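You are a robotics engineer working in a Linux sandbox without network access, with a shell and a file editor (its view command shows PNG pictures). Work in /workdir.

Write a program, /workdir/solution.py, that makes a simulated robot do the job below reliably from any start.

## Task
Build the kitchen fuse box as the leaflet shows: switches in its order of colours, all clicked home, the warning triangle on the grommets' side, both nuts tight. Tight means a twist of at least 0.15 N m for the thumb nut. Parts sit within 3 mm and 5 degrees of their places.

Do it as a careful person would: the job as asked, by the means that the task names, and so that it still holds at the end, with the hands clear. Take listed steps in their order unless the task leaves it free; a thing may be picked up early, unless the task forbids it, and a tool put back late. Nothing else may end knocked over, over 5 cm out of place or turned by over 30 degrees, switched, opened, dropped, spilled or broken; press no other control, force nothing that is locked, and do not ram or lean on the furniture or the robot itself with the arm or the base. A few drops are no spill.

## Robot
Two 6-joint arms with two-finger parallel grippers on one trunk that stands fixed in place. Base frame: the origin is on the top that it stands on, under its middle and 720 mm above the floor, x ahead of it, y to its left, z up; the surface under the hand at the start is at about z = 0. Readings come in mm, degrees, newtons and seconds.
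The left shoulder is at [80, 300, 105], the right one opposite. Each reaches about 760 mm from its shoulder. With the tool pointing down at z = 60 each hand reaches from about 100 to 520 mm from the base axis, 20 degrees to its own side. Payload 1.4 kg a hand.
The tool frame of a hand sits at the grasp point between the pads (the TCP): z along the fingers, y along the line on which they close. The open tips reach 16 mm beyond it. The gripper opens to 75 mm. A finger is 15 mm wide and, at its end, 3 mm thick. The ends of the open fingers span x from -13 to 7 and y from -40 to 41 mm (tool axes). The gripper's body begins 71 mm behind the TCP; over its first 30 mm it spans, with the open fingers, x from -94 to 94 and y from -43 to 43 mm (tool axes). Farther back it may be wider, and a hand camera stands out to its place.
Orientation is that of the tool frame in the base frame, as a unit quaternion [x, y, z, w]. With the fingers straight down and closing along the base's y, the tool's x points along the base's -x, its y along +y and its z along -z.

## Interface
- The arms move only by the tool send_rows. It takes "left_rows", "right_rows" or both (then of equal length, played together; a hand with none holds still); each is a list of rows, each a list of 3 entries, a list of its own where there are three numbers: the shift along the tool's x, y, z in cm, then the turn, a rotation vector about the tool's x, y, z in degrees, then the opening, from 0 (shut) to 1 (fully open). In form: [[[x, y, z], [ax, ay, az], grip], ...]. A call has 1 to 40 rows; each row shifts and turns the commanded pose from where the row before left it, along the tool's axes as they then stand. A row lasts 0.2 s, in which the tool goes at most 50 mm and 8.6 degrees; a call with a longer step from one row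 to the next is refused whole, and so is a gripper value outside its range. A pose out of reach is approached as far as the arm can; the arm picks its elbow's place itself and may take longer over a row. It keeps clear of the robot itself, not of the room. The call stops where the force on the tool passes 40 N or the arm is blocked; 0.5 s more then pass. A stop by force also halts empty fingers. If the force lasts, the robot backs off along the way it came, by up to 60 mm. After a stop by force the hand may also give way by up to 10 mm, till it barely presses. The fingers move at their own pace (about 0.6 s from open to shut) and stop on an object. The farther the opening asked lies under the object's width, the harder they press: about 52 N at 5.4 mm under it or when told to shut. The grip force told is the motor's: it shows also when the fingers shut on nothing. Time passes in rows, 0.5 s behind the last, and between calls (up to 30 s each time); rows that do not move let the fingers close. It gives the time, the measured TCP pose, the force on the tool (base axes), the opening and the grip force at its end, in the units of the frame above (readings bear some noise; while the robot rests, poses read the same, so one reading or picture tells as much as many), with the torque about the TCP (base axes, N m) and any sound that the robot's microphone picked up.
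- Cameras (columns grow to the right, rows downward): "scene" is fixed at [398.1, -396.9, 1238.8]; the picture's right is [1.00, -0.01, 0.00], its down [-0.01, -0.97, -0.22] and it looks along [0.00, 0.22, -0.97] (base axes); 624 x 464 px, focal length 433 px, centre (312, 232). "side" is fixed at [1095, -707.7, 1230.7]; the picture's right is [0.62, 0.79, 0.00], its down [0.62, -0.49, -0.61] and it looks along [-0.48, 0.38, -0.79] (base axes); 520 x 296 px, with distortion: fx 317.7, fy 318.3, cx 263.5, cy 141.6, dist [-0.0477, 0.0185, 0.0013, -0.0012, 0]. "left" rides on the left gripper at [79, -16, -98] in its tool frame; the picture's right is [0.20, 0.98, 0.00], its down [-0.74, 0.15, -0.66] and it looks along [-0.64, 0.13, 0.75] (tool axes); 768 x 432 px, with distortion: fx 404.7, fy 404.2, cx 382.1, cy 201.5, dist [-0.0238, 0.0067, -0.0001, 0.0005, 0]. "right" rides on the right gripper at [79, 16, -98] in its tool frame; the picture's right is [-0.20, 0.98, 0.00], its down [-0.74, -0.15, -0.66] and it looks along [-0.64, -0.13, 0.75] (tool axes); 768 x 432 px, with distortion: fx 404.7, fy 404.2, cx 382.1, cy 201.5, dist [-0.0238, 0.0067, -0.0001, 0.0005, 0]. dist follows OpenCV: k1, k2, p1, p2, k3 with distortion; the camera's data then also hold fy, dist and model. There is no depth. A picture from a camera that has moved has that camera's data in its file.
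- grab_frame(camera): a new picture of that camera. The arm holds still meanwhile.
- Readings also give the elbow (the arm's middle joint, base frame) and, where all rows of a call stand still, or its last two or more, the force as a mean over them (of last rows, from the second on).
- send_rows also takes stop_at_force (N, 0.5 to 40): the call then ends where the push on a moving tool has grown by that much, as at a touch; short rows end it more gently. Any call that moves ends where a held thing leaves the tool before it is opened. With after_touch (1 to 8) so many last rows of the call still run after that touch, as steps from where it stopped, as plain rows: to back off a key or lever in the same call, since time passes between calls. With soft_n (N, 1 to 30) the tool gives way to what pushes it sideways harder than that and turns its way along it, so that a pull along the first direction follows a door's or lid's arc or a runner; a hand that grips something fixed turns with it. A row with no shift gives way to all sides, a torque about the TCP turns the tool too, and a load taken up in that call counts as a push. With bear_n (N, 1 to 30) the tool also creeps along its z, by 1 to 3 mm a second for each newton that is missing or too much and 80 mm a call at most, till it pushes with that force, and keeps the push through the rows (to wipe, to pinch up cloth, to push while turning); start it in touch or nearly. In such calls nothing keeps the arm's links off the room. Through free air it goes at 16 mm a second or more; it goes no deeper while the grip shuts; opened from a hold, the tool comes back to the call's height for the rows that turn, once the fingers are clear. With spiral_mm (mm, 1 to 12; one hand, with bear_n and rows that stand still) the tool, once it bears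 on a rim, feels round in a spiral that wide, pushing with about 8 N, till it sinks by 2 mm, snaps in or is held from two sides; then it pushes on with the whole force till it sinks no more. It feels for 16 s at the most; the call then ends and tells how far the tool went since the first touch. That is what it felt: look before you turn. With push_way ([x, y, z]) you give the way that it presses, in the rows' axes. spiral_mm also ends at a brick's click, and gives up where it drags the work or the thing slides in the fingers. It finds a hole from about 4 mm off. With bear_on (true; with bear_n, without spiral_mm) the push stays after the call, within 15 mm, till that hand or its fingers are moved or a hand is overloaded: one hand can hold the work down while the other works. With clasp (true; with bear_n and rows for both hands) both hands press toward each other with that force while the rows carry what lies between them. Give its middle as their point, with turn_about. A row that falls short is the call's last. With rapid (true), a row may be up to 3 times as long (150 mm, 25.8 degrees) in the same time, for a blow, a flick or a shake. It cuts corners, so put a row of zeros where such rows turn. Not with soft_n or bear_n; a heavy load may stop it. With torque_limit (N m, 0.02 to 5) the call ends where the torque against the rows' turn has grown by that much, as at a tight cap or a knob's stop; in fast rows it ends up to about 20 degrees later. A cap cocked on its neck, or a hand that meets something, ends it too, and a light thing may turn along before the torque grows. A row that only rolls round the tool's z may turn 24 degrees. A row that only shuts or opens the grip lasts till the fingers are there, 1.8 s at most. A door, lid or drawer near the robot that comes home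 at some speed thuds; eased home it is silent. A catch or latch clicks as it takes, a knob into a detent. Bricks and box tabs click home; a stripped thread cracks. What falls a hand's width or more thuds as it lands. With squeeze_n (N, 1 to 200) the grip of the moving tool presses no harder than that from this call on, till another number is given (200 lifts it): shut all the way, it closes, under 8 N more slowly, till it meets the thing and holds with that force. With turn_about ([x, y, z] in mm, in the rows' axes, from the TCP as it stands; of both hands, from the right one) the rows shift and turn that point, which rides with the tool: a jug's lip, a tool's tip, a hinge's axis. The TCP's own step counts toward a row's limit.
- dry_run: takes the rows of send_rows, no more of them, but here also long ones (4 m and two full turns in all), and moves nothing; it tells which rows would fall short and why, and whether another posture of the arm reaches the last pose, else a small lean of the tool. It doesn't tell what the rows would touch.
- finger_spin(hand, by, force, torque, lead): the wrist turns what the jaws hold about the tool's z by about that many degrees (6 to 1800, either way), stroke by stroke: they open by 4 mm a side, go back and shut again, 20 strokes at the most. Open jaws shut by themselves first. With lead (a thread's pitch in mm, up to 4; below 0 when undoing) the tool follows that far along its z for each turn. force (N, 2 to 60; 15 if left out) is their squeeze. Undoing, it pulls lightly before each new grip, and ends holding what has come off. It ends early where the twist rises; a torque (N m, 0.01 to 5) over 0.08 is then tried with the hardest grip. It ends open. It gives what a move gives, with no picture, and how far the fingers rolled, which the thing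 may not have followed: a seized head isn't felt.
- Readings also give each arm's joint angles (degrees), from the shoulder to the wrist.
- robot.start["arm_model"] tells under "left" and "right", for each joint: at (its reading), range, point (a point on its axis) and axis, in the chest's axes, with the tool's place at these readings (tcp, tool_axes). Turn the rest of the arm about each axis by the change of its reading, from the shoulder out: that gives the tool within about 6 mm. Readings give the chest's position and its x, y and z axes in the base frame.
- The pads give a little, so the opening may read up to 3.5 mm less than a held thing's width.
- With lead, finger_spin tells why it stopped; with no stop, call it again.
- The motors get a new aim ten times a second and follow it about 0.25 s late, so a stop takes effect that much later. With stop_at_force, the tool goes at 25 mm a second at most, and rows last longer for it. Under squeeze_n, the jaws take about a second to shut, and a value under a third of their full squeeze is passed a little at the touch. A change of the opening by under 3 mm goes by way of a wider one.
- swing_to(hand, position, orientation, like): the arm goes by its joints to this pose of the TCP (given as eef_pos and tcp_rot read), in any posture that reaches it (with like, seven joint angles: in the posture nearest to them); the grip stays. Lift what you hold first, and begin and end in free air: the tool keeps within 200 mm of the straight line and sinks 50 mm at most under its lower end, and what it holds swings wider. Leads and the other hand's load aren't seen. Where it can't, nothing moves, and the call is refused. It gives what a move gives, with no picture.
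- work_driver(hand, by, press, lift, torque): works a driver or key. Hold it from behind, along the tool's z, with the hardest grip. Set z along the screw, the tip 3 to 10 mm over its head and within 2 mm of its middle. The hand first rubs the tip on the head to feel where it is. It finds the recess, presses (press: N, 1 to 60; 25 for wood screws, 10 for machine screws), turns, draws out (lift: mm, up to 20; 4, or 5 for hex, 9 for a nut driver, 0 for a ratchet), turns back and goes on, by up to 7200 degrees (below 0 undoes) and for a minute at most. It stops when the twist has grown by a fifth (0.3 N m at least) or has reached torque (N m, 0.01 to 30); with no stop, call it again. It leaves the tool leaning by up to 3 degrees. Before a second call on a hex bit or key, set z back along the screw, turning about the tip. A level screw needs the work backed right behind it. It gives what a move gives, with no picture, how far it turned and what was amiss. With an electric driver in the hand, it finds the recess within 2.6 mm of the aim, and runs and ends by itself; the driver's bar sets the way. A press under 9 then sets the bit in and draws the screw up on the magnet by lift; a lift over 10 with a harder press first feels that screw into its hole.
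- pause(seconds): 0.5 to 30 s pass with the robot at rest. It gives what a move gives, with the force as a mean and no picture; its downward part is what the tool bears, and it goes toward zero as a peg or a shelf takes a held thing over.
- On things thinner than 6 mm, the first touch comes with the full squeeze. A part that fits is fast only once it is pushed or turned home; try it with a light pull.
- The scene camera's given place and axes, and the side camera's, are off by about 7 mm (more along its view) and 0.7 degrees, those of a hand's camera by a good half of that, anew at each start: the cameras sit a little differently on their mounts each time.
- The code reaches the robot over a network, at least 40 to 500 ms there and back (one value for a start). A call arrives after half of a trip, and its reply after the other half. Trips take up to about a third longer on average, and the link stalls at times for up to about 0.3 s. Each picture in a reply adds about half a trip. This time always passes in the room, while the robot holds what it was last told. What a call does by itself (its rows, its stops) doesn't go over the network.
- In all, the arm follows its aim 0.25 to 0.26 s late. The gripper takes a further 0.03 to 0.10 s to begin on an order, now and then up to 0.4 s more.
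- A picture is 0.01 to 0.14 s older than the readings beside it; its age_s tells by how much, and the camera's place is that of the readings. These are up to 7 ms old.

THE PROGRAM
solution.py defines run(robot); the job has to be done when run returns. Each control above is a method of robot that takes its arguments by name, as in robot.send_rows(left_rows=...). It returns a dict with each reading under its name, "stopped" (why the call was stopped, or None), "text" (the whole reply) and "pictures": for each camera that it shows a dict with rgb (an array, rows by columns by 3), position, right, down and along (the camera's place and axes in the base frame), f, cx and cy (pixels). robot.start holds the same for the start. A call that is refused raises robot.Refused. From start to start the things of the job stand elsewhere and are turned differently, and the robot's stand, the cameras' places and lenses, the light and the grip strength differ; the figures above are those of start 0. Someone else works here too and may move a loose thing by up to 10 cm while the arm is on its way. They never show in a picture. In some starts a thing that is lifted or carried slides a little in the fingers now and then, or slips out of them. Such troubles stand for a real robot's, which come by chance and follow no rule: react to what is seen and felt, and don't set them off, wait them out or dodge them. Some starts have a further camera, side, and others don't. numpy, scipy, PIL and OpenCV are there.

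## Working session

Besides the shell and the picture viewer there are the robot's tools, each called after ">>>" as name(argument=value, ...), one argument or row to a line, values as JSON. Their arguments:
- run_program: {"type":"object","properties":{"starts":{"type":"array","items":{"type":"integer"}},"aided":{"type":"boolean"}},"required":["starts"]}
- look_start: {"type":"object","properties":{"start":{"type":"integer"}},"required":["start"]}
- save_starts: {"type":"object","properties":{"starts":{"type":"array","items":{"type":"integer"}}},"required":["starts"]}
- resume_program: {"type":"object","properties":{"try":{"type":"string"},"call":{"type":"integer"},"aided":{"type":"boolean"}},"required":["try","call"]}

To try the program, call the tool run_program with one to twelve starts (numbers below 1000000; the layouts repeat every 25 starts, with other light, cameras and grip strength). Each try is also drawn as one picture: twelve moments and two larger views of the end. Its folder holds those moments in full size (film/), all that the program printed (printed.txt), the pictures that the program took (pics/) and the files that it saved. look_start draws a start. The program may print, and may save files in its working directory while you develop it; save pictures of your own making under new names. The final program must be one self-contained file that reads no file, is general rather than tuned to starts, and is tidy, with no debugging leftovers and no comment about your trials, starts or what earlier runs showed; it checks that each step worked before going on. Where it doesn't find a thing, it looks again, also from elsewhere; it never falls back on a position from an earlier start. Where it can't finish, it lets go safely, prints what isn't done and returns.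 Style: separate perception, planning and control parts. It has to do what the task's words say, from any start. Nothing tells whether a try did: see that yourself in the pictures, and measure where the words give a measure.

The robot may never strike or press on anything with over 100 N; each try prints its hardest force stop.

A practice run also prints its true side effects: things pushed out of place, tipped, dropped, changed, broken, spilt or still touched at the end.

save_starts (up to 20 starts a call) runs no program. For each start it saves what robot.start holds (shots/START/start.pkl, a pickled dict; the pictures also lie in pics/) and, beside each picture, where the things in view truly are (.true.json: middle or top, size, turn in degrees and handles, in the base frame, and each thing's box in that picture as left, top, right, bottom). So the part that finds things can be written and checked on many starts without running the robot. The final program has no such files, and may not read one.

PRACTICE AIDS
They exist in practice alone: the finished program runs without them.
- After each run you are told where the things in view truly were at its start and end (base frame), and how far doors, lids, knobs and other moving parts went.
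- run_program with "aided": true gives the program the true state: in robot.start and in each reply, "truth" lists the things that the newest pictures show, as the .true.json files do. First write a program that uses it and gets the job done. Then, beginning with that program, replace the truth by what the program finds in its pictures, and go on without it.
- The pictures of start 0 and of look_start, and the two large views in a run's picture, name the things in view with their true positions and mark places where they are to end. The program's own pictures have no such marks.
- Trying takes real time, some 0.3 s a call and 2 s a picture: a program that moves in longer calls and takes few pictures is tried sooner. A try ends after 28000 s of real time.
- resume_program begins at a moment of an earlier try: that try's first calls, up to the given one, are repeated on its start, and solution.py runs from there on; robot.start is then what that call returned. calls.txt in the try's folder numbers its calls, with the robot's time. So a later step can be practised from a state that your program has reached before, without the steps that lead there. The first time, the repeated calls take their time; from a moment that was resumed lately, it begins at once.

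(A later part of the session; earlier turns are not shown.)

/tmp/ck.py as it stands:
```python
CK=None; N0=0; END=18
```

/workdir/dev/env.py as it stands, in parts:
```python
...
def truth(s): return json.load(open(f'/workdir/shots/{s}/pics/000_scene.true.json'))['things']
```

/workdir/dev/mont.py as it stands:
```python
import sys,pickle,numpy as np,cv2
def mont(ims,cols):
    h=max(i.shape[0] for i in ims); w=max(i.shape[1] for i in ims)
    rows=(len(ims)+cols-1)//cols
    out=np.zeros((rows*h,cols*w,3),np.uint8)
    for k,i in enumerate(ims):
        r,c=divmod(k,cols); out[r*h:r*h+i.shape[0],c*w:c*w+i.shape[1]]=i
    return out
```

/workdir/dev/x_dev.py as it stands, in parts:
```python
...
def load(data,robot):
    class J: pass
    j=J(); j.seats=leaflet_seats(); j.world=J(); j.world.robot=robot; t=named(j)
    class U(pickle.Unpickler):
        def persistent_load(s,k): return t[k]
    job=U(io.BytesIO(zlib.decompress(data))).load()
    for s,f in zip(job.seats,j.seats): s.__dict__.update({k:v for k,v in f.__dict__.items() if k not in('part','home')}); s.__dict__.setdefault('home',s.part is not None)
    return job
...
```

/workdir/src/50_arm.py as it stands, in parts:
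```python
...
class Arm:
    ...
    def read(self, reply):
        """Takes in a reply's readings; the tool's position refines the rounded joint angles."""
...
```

```bash
cd /workdir; cat dev/x_dev.py dev/x3.py dev/ck.py dev/env.py dev/mk.sh dev/build.sh dev/tp.py dev/replay.py dev/show.py; cat /tmp/t.py
```

```text
# ---------------- development wrapper (not part of the final program) ----------------
import pickle, time, io, base64, zlib, traceback, sys
np.set_printoptions(precision=2,suppress=True,linewidth=200)
def fmt(t): return np.round(np.array(t)*[1,1,1,57.3,57.3,57.3],2)
class Rec:
    def __init__(s,r): s.r=r; s.start=r.start; s.Refused=r.Refused; s.log=[('start',{},r.start,None)]; s.n=0; s.t=0; s.truth=r.start.get('truth'); s.wall=0
    def __getattr__(s,n):
        f=getattr(s.r,n)
        def call(**k):
            t0=time.time()
            try: o=f(**k)
            except s.Refused as e: s.n+=1; s.log.append((n,k,'refused',s.n)); print('REFUSED',n,e); raise
            s.wall+=time.time()-t0; s.n+=1; s.t=o.get('t',s.t)
            s.log.append((n,k,{a:b for a,b in o.items() if a!='pictures'},s.n))
            if n=='grab_frame': s.truth=o.get('truth')
            extra=[l for l in o['text'].split('\n') if not l.startswith(('t:','left_','right_','chest','truth'))]
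            if n not in('send_rows','grab_frame','swing_to') or o.get('stopped') or o.get('heard') or 'out of reach' in o['text']: print(f'    [{s.n}] {n}',{a:b for a,b in k.items() if 'rows' not in a},o.get('stopped'),o.get('heard'),[e[:300] for e in extra[:4]])
            return o
        return call
    def save(s): pickle.dump(s.log,open('log.pkl','wb'))
G=globals(); D={}
def named(job):
    t={'robot':job.world.robot}
    for k,v in G.items():
        if isinstance(v,type) and v.__module__==Job.__module__: t['c'+k]=v
    for i,s in enumerate(job.seats): t['k'+s.kind.name]=s.kind; t['s'+s.kind.name]=s.kind.shape
    return t
def dump(job,name):
    ids={id(v):k for k,v in named(job).items()}
    class P(pickle.Pickler):
        def persistent_id(s,o): return ids.get(id(o))
        def reducer_override(s,o):
            if isinstance(o,(Shape,View)): return (object.__new__,(type(o),),{k:v for k,v in o.__dict__.items() if k not in('edges','skin','_planes','rgb')})
            if type(o).__module__==Job.__module__: return (object.__new__,(type(o),),o.__dict__)
            return NotImplemented
    b=io.BytesIO(); P(b).dump(job); open(name,'wb').write(zlib.compress(b.getvalue()))
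def load(data,robot):
    class J: pass
    j=J(); j.seats=leaflet_seats(); j.world=J(); j.world.robot=robot; t=named(j)
    class U(pickle.Unpickler):
        def persistent_load(s,k): return t[k]
    job=U(io.BytesIO(zlib.decompress(data))).load()
    for s,f in zip(job.seats,j.seats): s.__dict__.update({k:v for k,v in f.__dict__.items() if k not in('part','home')}); s.__dict__.setdefault('home',s.part is not None)
    return job
def wrap(cls,name,before=None,after=None):
    f=getattr(cls,name)
    def g(s,*a,**k):
        if before: before(s,*a,**k)
        r=f(s,*a,**k)
        if after: after(s,r,*a,**k)
        return r
    setattr(cls,name,g)
def nm(p): return p.kind.name if p.kind else 'box' if p is D['job'].world.box else 'scenery'
def match(kind,name): return kind.name==name or (kind.name.endswith('breaker') and name.startswith(kind.name.split()[0]) and name.endswith('breaker'))
def vs_truth(p):
    ts=[t for t in (D['r'].truth or []) if p.kind and match(p.kind,t['name'])]
    if not ts: return ''
    t=min(ts,key=lambda t:np.linalg.norm(p.middle-t['centre'])); return f"est-true {(p.middle-t['centre']).round(1)} yaw {(yaw_of(p.pose)-t['yaw']+90)%180-90:.1f} tilt {t['tilt']}"
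def tag(): return f"[{D['r'].n} t={D['r'].t:.0f}]"
def state(w):
    tg=D.get('target'); rp=w.arm.reply
    off=fmt(to_twist(inverse(w.world.box.pose@shift(*tg[:3,3]))@w.load.pose@inverse(shift(*-tg[:3,3])@tg))) if w.load and tg is not None else ''
    return f"{tag()} off {off} F {rp[w.hand.side+'_contact_force']} w {w.hand.opening} {w.arm.heard}"
def wk(arm): return D['job'].workers[arm.hand]
def install():
    wrap(World,'refine',after=lambda s,r,v,p,*a,**k: r.size and (D.get('quiet') and r.good or print(f'    {tag()} fit',nm(p),r,fmt(r.twist),'' if r.good else 'BAD',vs_truth(p))))
    wrap(Worker,'take',lambda s,p,g,*a: (D.update(target=None,part=p),print(f'  {tag()} take {nm(p)} {p.middle.round()} {s.hand.side} slant {g.slant:.0f} width {g.width} at {g.pose[:3,3]}')),lambda s,r,p,g,*a: print(f'  {tag()} width {s.hand.opening}'))
    wrap(Worker,'insert',lambda s,seat,t: (D.update(target=t),print(f'  {tag()} insert')),lambda s,r,seat,t: print(f'  {tag()} SEATED',seat.kind.name,fmt(to_twist(inverse(t)@seat.part.local)) if seat.part else None,seat.part and seat.part.local[:3,3]))
    wrap(Worker,'set_down',lambda s,pl: print(f'  {tag()} set down at',pl[:3,3],pl[2,:3]))
    wrap(Arm,'settle',after=lambda s,r,*a: print(f'    settled {r:.2f}',state(wk(s))))
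    wrap(Arm,'push',after=lambda s,r,p,f,*a: print(f'    push {f}',state(wk(s))))
    wrap(Arm,'sweep',after=lambda s,r,p,*a: print(f'    sweep {len(p)*8} tight {r} M',s.reply[s.side+'_moment'],'j6 %.0f'%s.hand.joints[5],s.reply[s.side+'_grasp_force'],state(wk(s))))
    wrap(Arm,'straight',after=lambda s,r,*a,**k: D.get('target') is not None and wk(s).load and print(f'    straight',state(wk(s))))
    wrap(Job,'fill',lambda s,seat,*a: (dump(s,f"ck_{s.seats.index(seat)}_{D['r'].n+D.get('n0',0)}.bin"),print(f"{tag()} === seat {s.seats.index(seat)} {seat.kind.name} wall {time.time()-D['t0']:.0f} robot {D['r'].wall:.0f}")))
def begin(robot,ck=None,n0=0):
    r=Rec(robot); D.update(r=r,t0=time.time(),n0=n0); install()
    D['job']=job=load(base64.b64decode(ck),r) if ck else Job(r)
    return job,r
def seed(job,r):
    w=job.world; box=planar(329.5,-179.7,-90)
    w.box=Piece(w.belief,base_shape(),box,spreads(3,.2,.1,1))
    w.fixtures+=[Thing(stand_shape(425,300),box@shift(-55,140,0)),Thing(holder_shape(),box@shift(-265,-62,0))]
    T=list(r.start['truth'])+[dict(name='cable grommet',centre=[178,-248,10],yaw=167,tilt=0,foot_top_z=[0,0])]
    v=View(r.start['pictures']['scene'])
    T+=[dict(name='thumb nut',centre=c,yaw=0,tilt=0) for c in v.on_level([(231,352),(233,383)],10)]
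    for s in job.seats:
        t=next(t for t in T if match(s.kind,t['name'])); T=[u for u in T if u is not t]
        w.add(s.kind,planar(*t['centre'][:2],t['yaw'])@s.kind.rests[0 if t['tilt']<45 else 1],8 if 'nut' in s.kind.name else 3,3)
    for h,targets in zip(w.hands,([w.parts[8],w.parts[4],w.parts[6],w.parts[12],w.parts[8]],[w.box,w.box,w.parts[14],w.parts[15],w.box])):
        k=job.workers[h]; used=[]
        v=w.look(h,r.start['pictures'][h.side]); w.refine(v,w.box)
        for p in targets:
            v=k.look_at(p,300,used=used); used.append(v.pose[:3,3])
            for o in sorted(w.parts,key=lambda o:-o.shape.radius/np.linalg.norm(o.middle-v.pose[:3,3])):
                if np.linalg.norm(o.middle-v.pose[:3,3])<420: w.refine(v,o)
        print(h.offset.value,h.base.local[:3,3]); k.park()
def run(robot):
    job,r=begin(robot,CK,N0)
    try:
        if not CK: D['quiet']=1; seed(job,r); D['quiet']=0
        for s in job.seats[:END]:
            for _ in range(2):
                try:
                    if not s.part: job.fill(s)
                except Trouble as e:
                    print('TROUBLE',e)
                    if 'not where' not in str(e): raise
                    p=D['part']; t=min((t for t in r.truth if match(p.kind,t['name'])),key=lambda t:np.linalg.norm(p.middle-t['centre']))
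                    p.local=planar(*t['centre'][:2],t['yaw'])@s.kind.rests[0 if t['tilt']<45 else 1]; job.world.belief.reset(p,on_table(p.local,2,2))
        dump(job,f"ck_{END}_{r.n+N0}.bin")
    except Exception: traceback.print_exc(file=sys.stdout)
    finally: r.save()
exec(open('/workdir/dev/env.py').read())
exec(open('/workdir/dev/x_dev.py').read())
import types
def loadck(f):
    class U(pickle.Unpickler): pass
    return load(open(f,'rb').read(),None)
import sys,pickle,json,time,glob,os
sys.path.insert(0,'/workdir/dev')
for _f in sorted(glob.glob('/workdir/src/[0-9]*.py')): exec(compile(open(_f).read(),_f,'exec'))
from mont import mont
np.set_printoptions(precision=2,suppress=True,linewidth=200)
_s=open('/workdir/dev/core.py').read(); exec(_s[_s.index('def toview'):])
def start(s): return pickle.load(open(f'/workdir/shots/{s}/start.pkl','rb'))
def truth(s): return json.load(open(f'/workdir/shots/{s}/pics/000_scene.true.json'))['things']
#!/bin/bash
# mk.sh xfile END [checkpoint.bin]
cd /workdir
if [ -n "$3" ]; then N0=$(basename $3 .bin | awk -F_ '{print $NF}'); echo "CK='$(base64 -w0 $3)'; N0=$N0; END=$2" > /tmp/ck.py; echo "resume at call $N0"; else echo "CK=None; N0=0; END=$2" > /tmp/ck.py; fi
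dev/build.sh dev/x_dev.py /tmp/ck.py $1
#!/bin/bash
# build.sh [extra files...] : concatenates the modules (and experiment files) into solution.py
cd /workdir; cat src/[0-9]*.py "$@" > solution.py; python3 -c "import ast;ast.parse(open('solution.py').read())" && wc -l solution.py
exec(open('/workdir/dev/env.py').read())
def truth_pose(kind,t):
    rest=kind.rests[0 if t['tilt']<45 else 1]
    return planar(t['centre'][0],t['centre'][1],t['yaw'],t['foot_top_z'][0]+(3 if 'comb' in kind.name and t['tilt']<45 else 0))@rest
def match(kind,name): return kind.name==name or (kind.name.endswith('breaker') and name.startswith(kind.name.split()[0]) and name.endswith('breaker'))
def fixtures(hands):
    out=[rod(np.array([0,0,0.]),np.array([0,0,900.]),16),rod(np.array([0,0,0.]),np.array([0,0,45.]),45)]
    for h in hands: out+=[Thing(Shape([block(both(36),both(100),(0,20),BLACK),cylinder((0,0),26,(20,120),BLACK)]),shift(*h.model.base))]
    return out
if __name__=='__main__':
  seats0=leaflet_seats()
  t0=time.time(); print({s.kind.name:len(s.kind.grasps) for s in seats0},time.time()-t0)
  B=pickle.load(open('/workdir/dev/boxes.pkl','rb'))
  for s in map(int,sys.argv[1:]):
    st=start(s); b=Belief(); hands=[Hand(b,st,k) for k in('left','right')]; box=B[s].copy(); box=planar(box[0,3]+3,box[1,3],-90)
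    fix=fixtures(hands)+[Thing(base_shape(),box),Thing(stand_shape(425,300),box@shift(-55,150,0))]
    if s!=5: fix.append(Thing(holder_shape(),box@shift(-265,-62,0)))
    loose=[]; tr=list(truth(s))
    for seat in seats0:
        t=next((t for t in tr if match(seat.kind,t['name'])),None)
        if t: tr.remove(t); loose.append(Thing(seat.kind.shape,truth_pose(seat.kind,t)))
        else: loose.append(Thing(seat.kind.shape,planar(200,420*np.sign(box[1,3])+30*len(loose)-480,0,-1e-3)))
    line=[]; t0=time.time()
    for seat,p in zip(seats0,loose):
        nut='nut' in seat.kind.name
        out=''; 
        for leg in range(4):
            others=fix+[o for o in loose if o is not p and not(o.pose[2,3]==-1e-3)]
            sp=Space(others); tf=Transfer(hands,sp,box,seat); m=tf.first_move(p.pose)
            if m is None: out+='FAIL' + ('(seat)' if not np.isfinite(tf.at_seat).any() else '')+str(p.pose[:2,3].round()); break
            h=m.hand; g=m.grasp; out+=f'{"DRAG"*(m.way=="drag")}{h.side[0]}{g.slant:.0f}/{g.width:.0f}:{m.cost:.0f} '
            tgt=box@m.target if (m.way=='seat') else m.target
            h.joints=np.array([0,-5,75,72,90,0.])
            if find_path(h,Space(others+[p]),hand_hull((g.opening(7)),6),(g.opening(7)),h.readings_for(p.pose@g.pose@g.back)) is None: out+='NOPATH1 '
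            h.joints=h.readings_for(LIFT@p.pose@g.pose)
            balls=np.vstack([hand_hull(g.width,6),np.pad(apply(inverse(g.pose),seat.kind.shape.skin),((0,0),(0,1)))])
            goal=leaned(h,(box@seat.entry[0]@m.target if (m.way=='seat') else LIFT@tgt)@g.pose,15)
            if m.way=='drag': pass
            elif goal is None: out+='NOENTRY '
            elif find_path(h,sp,balls,g.width,goal) is None: out+='NOPATH2 '
            p.pose=tgt
            if (m.way=='seat'): break
        p.pose=box@seat.pose
        line.append(seat.kind.name.split()[0][:3]+seat.kind.name.split()[-1][:2]+' '+out)
    print(s,box[:2,3],f'{time.time()-t0:.0f}s','| '.join(line),flush=True)
"""replay.py: offline replay of a run's replies.  R=Replay(dir); run(R)"""
import pickle,json,glob,cv2,numpy as np
class Done(BaseException): pass
class Replay:
    class Refused(Exception): pass
    def __init__(s,d,stop=None):
        s.d=d; s.log=pickle.load(open(d+'/log.pkl','rb')); s.start=s.log[0][2]; s.i=0; s.stop=stop or len(s.log)
        s.pics=sorted(f for f in glob.glob(d+'/pics/*.png') if not f.split('/')[-1].startswith('000'))
        s.pics.sort(key=lambda f:int(f.split('/')[-1].split('_')[0]))
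        n=sum(l[0]=='grab_frame' for l in s.log); s.pics=s.pics[len(s.pics)-n:]
    def __getattr__(s,n):
        def call(**k):
            s.i+=1
            if s.i>=s.stop: raise Done()
            m,a,o,_=s.log[s.i]; assert m==n,(s.i,m,n)
            if o=='refused': raise s.Refused()
            o=dict(o)
            if n=='grab_frame':
                f=s.pics[sum(l[0]=='grab_frame' for l in s.log[:s.i])]; c=k['camera']; assert c in f,(f,c)
                o['pictures']={c:dict(s.lens(c),rgb=cv2.imread(f)[:,:,::-1])}
            return o
        return call
    def lens(s,c):
        p=s.start.get('pictures',{}).get(c)
        return p or pickle.load(open(s.d+'/lens.pkl','rb'))[c]
import sys,glob,cv2,os
sys.path.insert(0,os.path.dirname(__file__))
from mont import mont
# show.py out cols scale files...
out,cols,sc=sys.argv[1],int(sys.argv[2]),float(sys.argv[3])
ims=[]
for f in sys.argv[4:]:
    im=cv2.imread(f)
    if 'left' in f or 'right' in f: im=im[::-1,::-1].copy()
    im=cv2.resize(im,None,fx=sc,fy=sc,interpolation=cv2.INTER_CUBIC if sc>1 else cv2.INTER_AREA)
    cv2.putText(im,os.path.basename(f)[:-4],(5,18),0,0.6,(0,255,255),2); ims.append(im)
cv2.imwrite(out,mont(ims,cols))
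exec(open('/workdir/dev/env.py').read())
B=pickle.load(open('/workdir/dev/boxes.pkl','rb')); ims=[]
for s in range(25):
    st=start(s)
    class R: start=st; grab_frame=lambda self,camera:st
    w=World(R(),[]); t0=time.time()
    v=w.view('scene'); p=find_box(v,v.arms+w.fixtures); t1=time.time()
    if p is None: print(s,'none'); p=B[s]
    w.box=Piece(w.belief,base_shape(),p,on_table(p,30,5))
    stands=find_stands(v,p,v.arms+w.things())
    print(s,p[:3,3],round(yaw_of(p),1),(p-B[s])[:2,3],[((inverse(p)@t.pose)[:2,3].round(),round(yaw_of(t.pose)),round(t.shape.high[2])) for t in stands],round(t1-t0,1),round(time.time()-t1,1),flush=True)
    im=np.clip(v.rgb,0,255).astype(np.uint8)[:,:,::-1].copy()
    for t in stands+[w.box]+v.arms:
        cv2.polylines(im,[cv2.convexHull(v.project(apply(t.pose,t.shape.corners)).astype(np.int32))],True,(0,255,0) if t in stands else (255,0,255),1)
    cv2.putText(im,str(s),(5,25),0,0.9,(0,255,255),2); ims.append(cv2.resize(im,None,fx=.6,fy=.6,interpolation=cv2.INTER_AREA))
cv2.imwrite('view/a.png',mont(ims,5))
```

View /workdir/view/a.png

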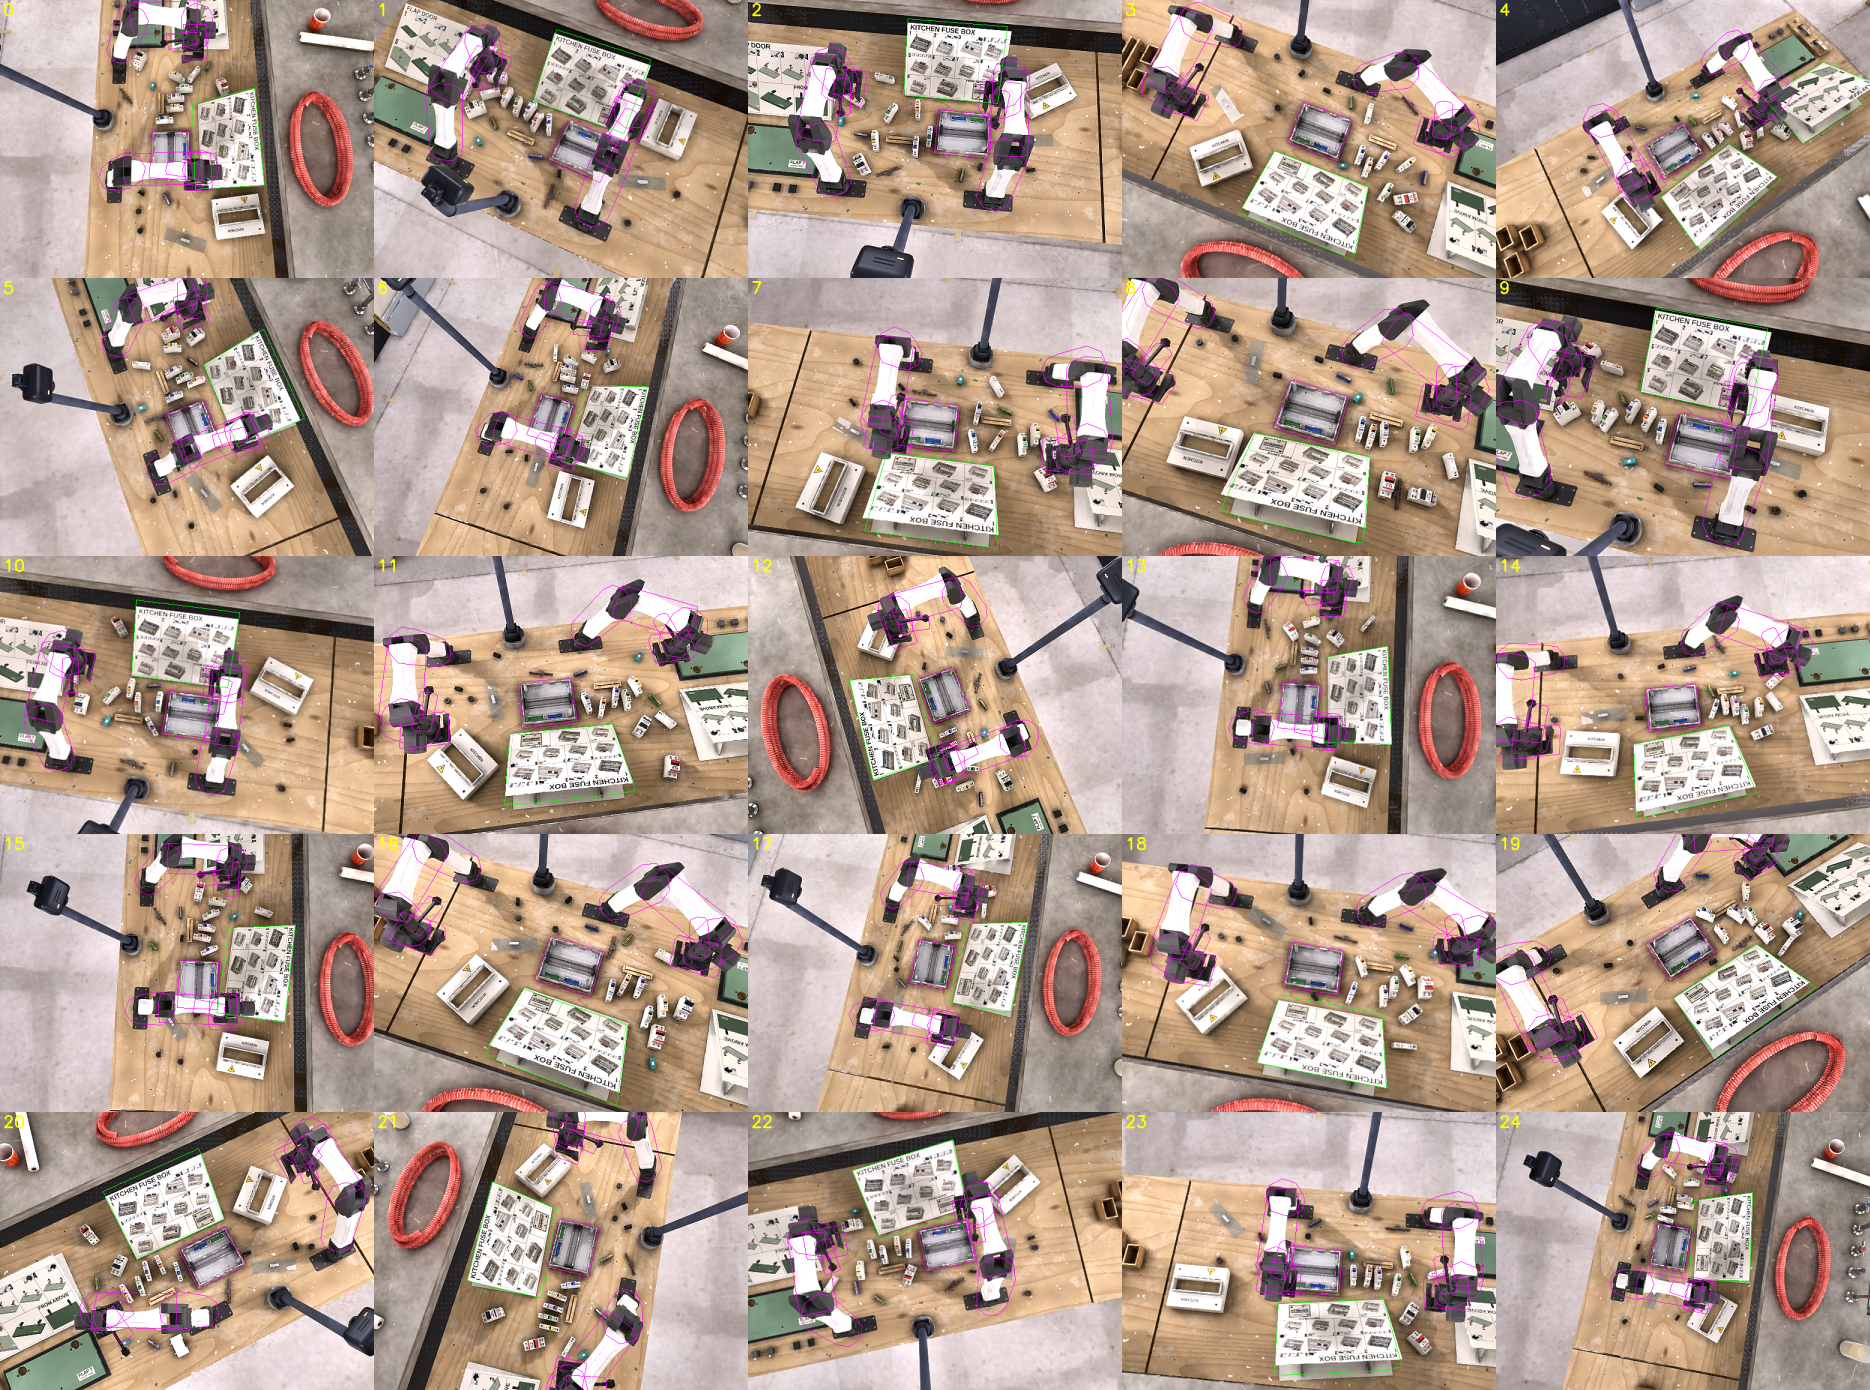

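```bash
cd /workdir; export OMP_NUM_THREADS=1 OPENBLAS_NUM_THREADS=1; cat > /tmp/t.py <<'E'
exec(open('/workdir/dev/env.py').read())
B=pickle.load(open('/workdir/dev/boxes.pkl','rb'))
for s in range(25):
    T=truth(s)
    print(s,[(t['name'][:12],t['centre'],t['yaw'],t['tilt'],t['foot_top_z']) for t in T if 'comb' in t['name'] or 'hold' in t['name']])
print(set(t['name'] for s in range(25) for t in truth(s)))
E
python3 /tmp/t.py; ls runs/020_start0/pics | head -30 | tr '\n' ' '; ls runs
```

```text
0 [('busbar comb', [97.0, 127.0, 5.0], -54.0, 90, [0.0, 10.0])]
1 [('busbar comb', [100.0, -134.0, 5.0], 6.0, 90, [0.0, 10.0])]
2 [('busbar comb', [138.0, 115.0, 5.0], -64.0, 90, [0.0, 10.0])]
3 [('busbar comb', [74.0, 550.0, 5.0], -123.0, 90, [0.0, 10.0])]
4 [('busbar comb', [312.0, 408.0, 5.0], 12.0, 90, [0.0, 10.0])]
5 [('busbar comb', [136.0, -70.0, 15.0], -2.0, 2, [0.0, 29.0])]
6 [('busbar comb', [143.0, 134.0, 5.0], 12.0, 90, [0.0, 10.0])]
7 [('busbar comb', [189.0, -218.0, 5.0], -95.0, 90, [0.0, 10.0])]
8 [('busbar comb', [527.0, 579.0, 5.0], 3.0, 90, [0.0, 10.0])]
9 [('busbar comb', [139.0, 145.0, 5.0], 79.0, 90, [0.0, 10.0])]
10 [('busbar comb', [98.0, 38.0, 5.0], 78.0, 90, [0.0, 10.0])]
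11 [('busbar comb', [185.0, 105.0, 5.0], -102.0, 90, [0.0, 10.0])]
12 [('busbar comb', [154.0, 16.0, 5.0], 56.0, 90, [0.0, 10.0])]
13 [('busbar comb', [133.0, 203.0, 5.0], 106.0, 90, [0.0, 10.0])]
14 [('busbar comb', [46.0, 464.0, 5.0], 21.0, 90, [0.0, 10.0])]
15 [('busbar comb', [125.0, 149.0, 5.0], -55.0, 90, [0.0, 10.0])]
16 [('busbar comb', [201.0, 362.0, 5.0], 179.0, 90, [0.0, 10.0])]
17 [('busbar comb', [157.0, 191.0, 5.0], -115.0, 90, [0.0, 10.0])]
18 [('busbar comb', [173.0, 234.0, 5.0], -98.0, 90, [0.0, 10.0])]
19 [('busbar comb', [454.0, 455.0, 5.0], 94.0, 90, [0.0, 10.0])]
20 [('busbar comb', [122.0, 175.0, 5.0], 152.0, 90, [0.0, 10.0])]
21 [('busbar comb', [65.0, 134.0, 5.0], -58.0, 90, [0.0, 10.0])]
22 [('busbar comb', [155.0, -174.0, 5.0], 115.0, 90, [0.0, 10.0])]
23 [('busbar comb', [106.0, 165.0, 5.0], -89.0, 90, [0.0, 10.0])]
24 [('busbar comb', [-1.0, 119.0, 5.0], -24.0, 90, [0.0, 10.0])]
{'fuse box cover', 'blue neutral bar', 'cable grommet', 'busbar comb', 'green light breaker', 'green earth bar', 'black leakage switch', 'clear window', 'blue oven breaker', 'red main switch', 'purple hob breaker', 'orange fridge breaker', 'surge protector base', 'surge cartridge', 'yellow socket breaker'}
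564_right.json 564_right.png 570_left.json 570_left.png 573_left.json 573_left.png 580_left.json 580_left.png 582_left.json 582_left.png 595_left.json 595_left.png 601_left.json 601_left.png 605_left.json 605_left.png 616_left.json 616_left.png 622_right.json 622_right.png 625_right.json 625_right.png 633_right.json 633_right.png 635_right.json 635_right.png 650_right.json 650_right.png 655_right.json 655_right.png 003_start0
004_start0
005_start0
006_start0
007_start0
008_start0
009_start0
010_start0
011_start0
012_start0
013_start0
014_start0
015_start0
016_start0
017_start0
018_start0
019_start0
020_start0
021_start0
022_start0
023_start0
024_start0
025_start0
```

```bash
cd /workdir; ls runs/01[2-9]_start0/pics | grep -c png; for d in runs/01[2-9]_start0; do echo $d $(ls $d/pics | grep png | wc -l); done; d=runs/015_start0; ls $d/pics | grep left.png | head -12 | tr '\n' ' '; python3 dev/show.py view/a.png 2 1 $(ls runs/020_start0/pics/*left.png | head -4)
```

```text
254
runs/012_start0 8
runs/013_start0 6
runs/014_start0 26
runs/015_start0 34
runs/016_start0 61
runs/017_start0 84
runs/018_start0 8
runs/019_start0 27
000_left.png 005_left.png 007_left.png 011_left.png 014_left.png 016_left.png 068_left.png 071_left.png 086_left.png 
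```

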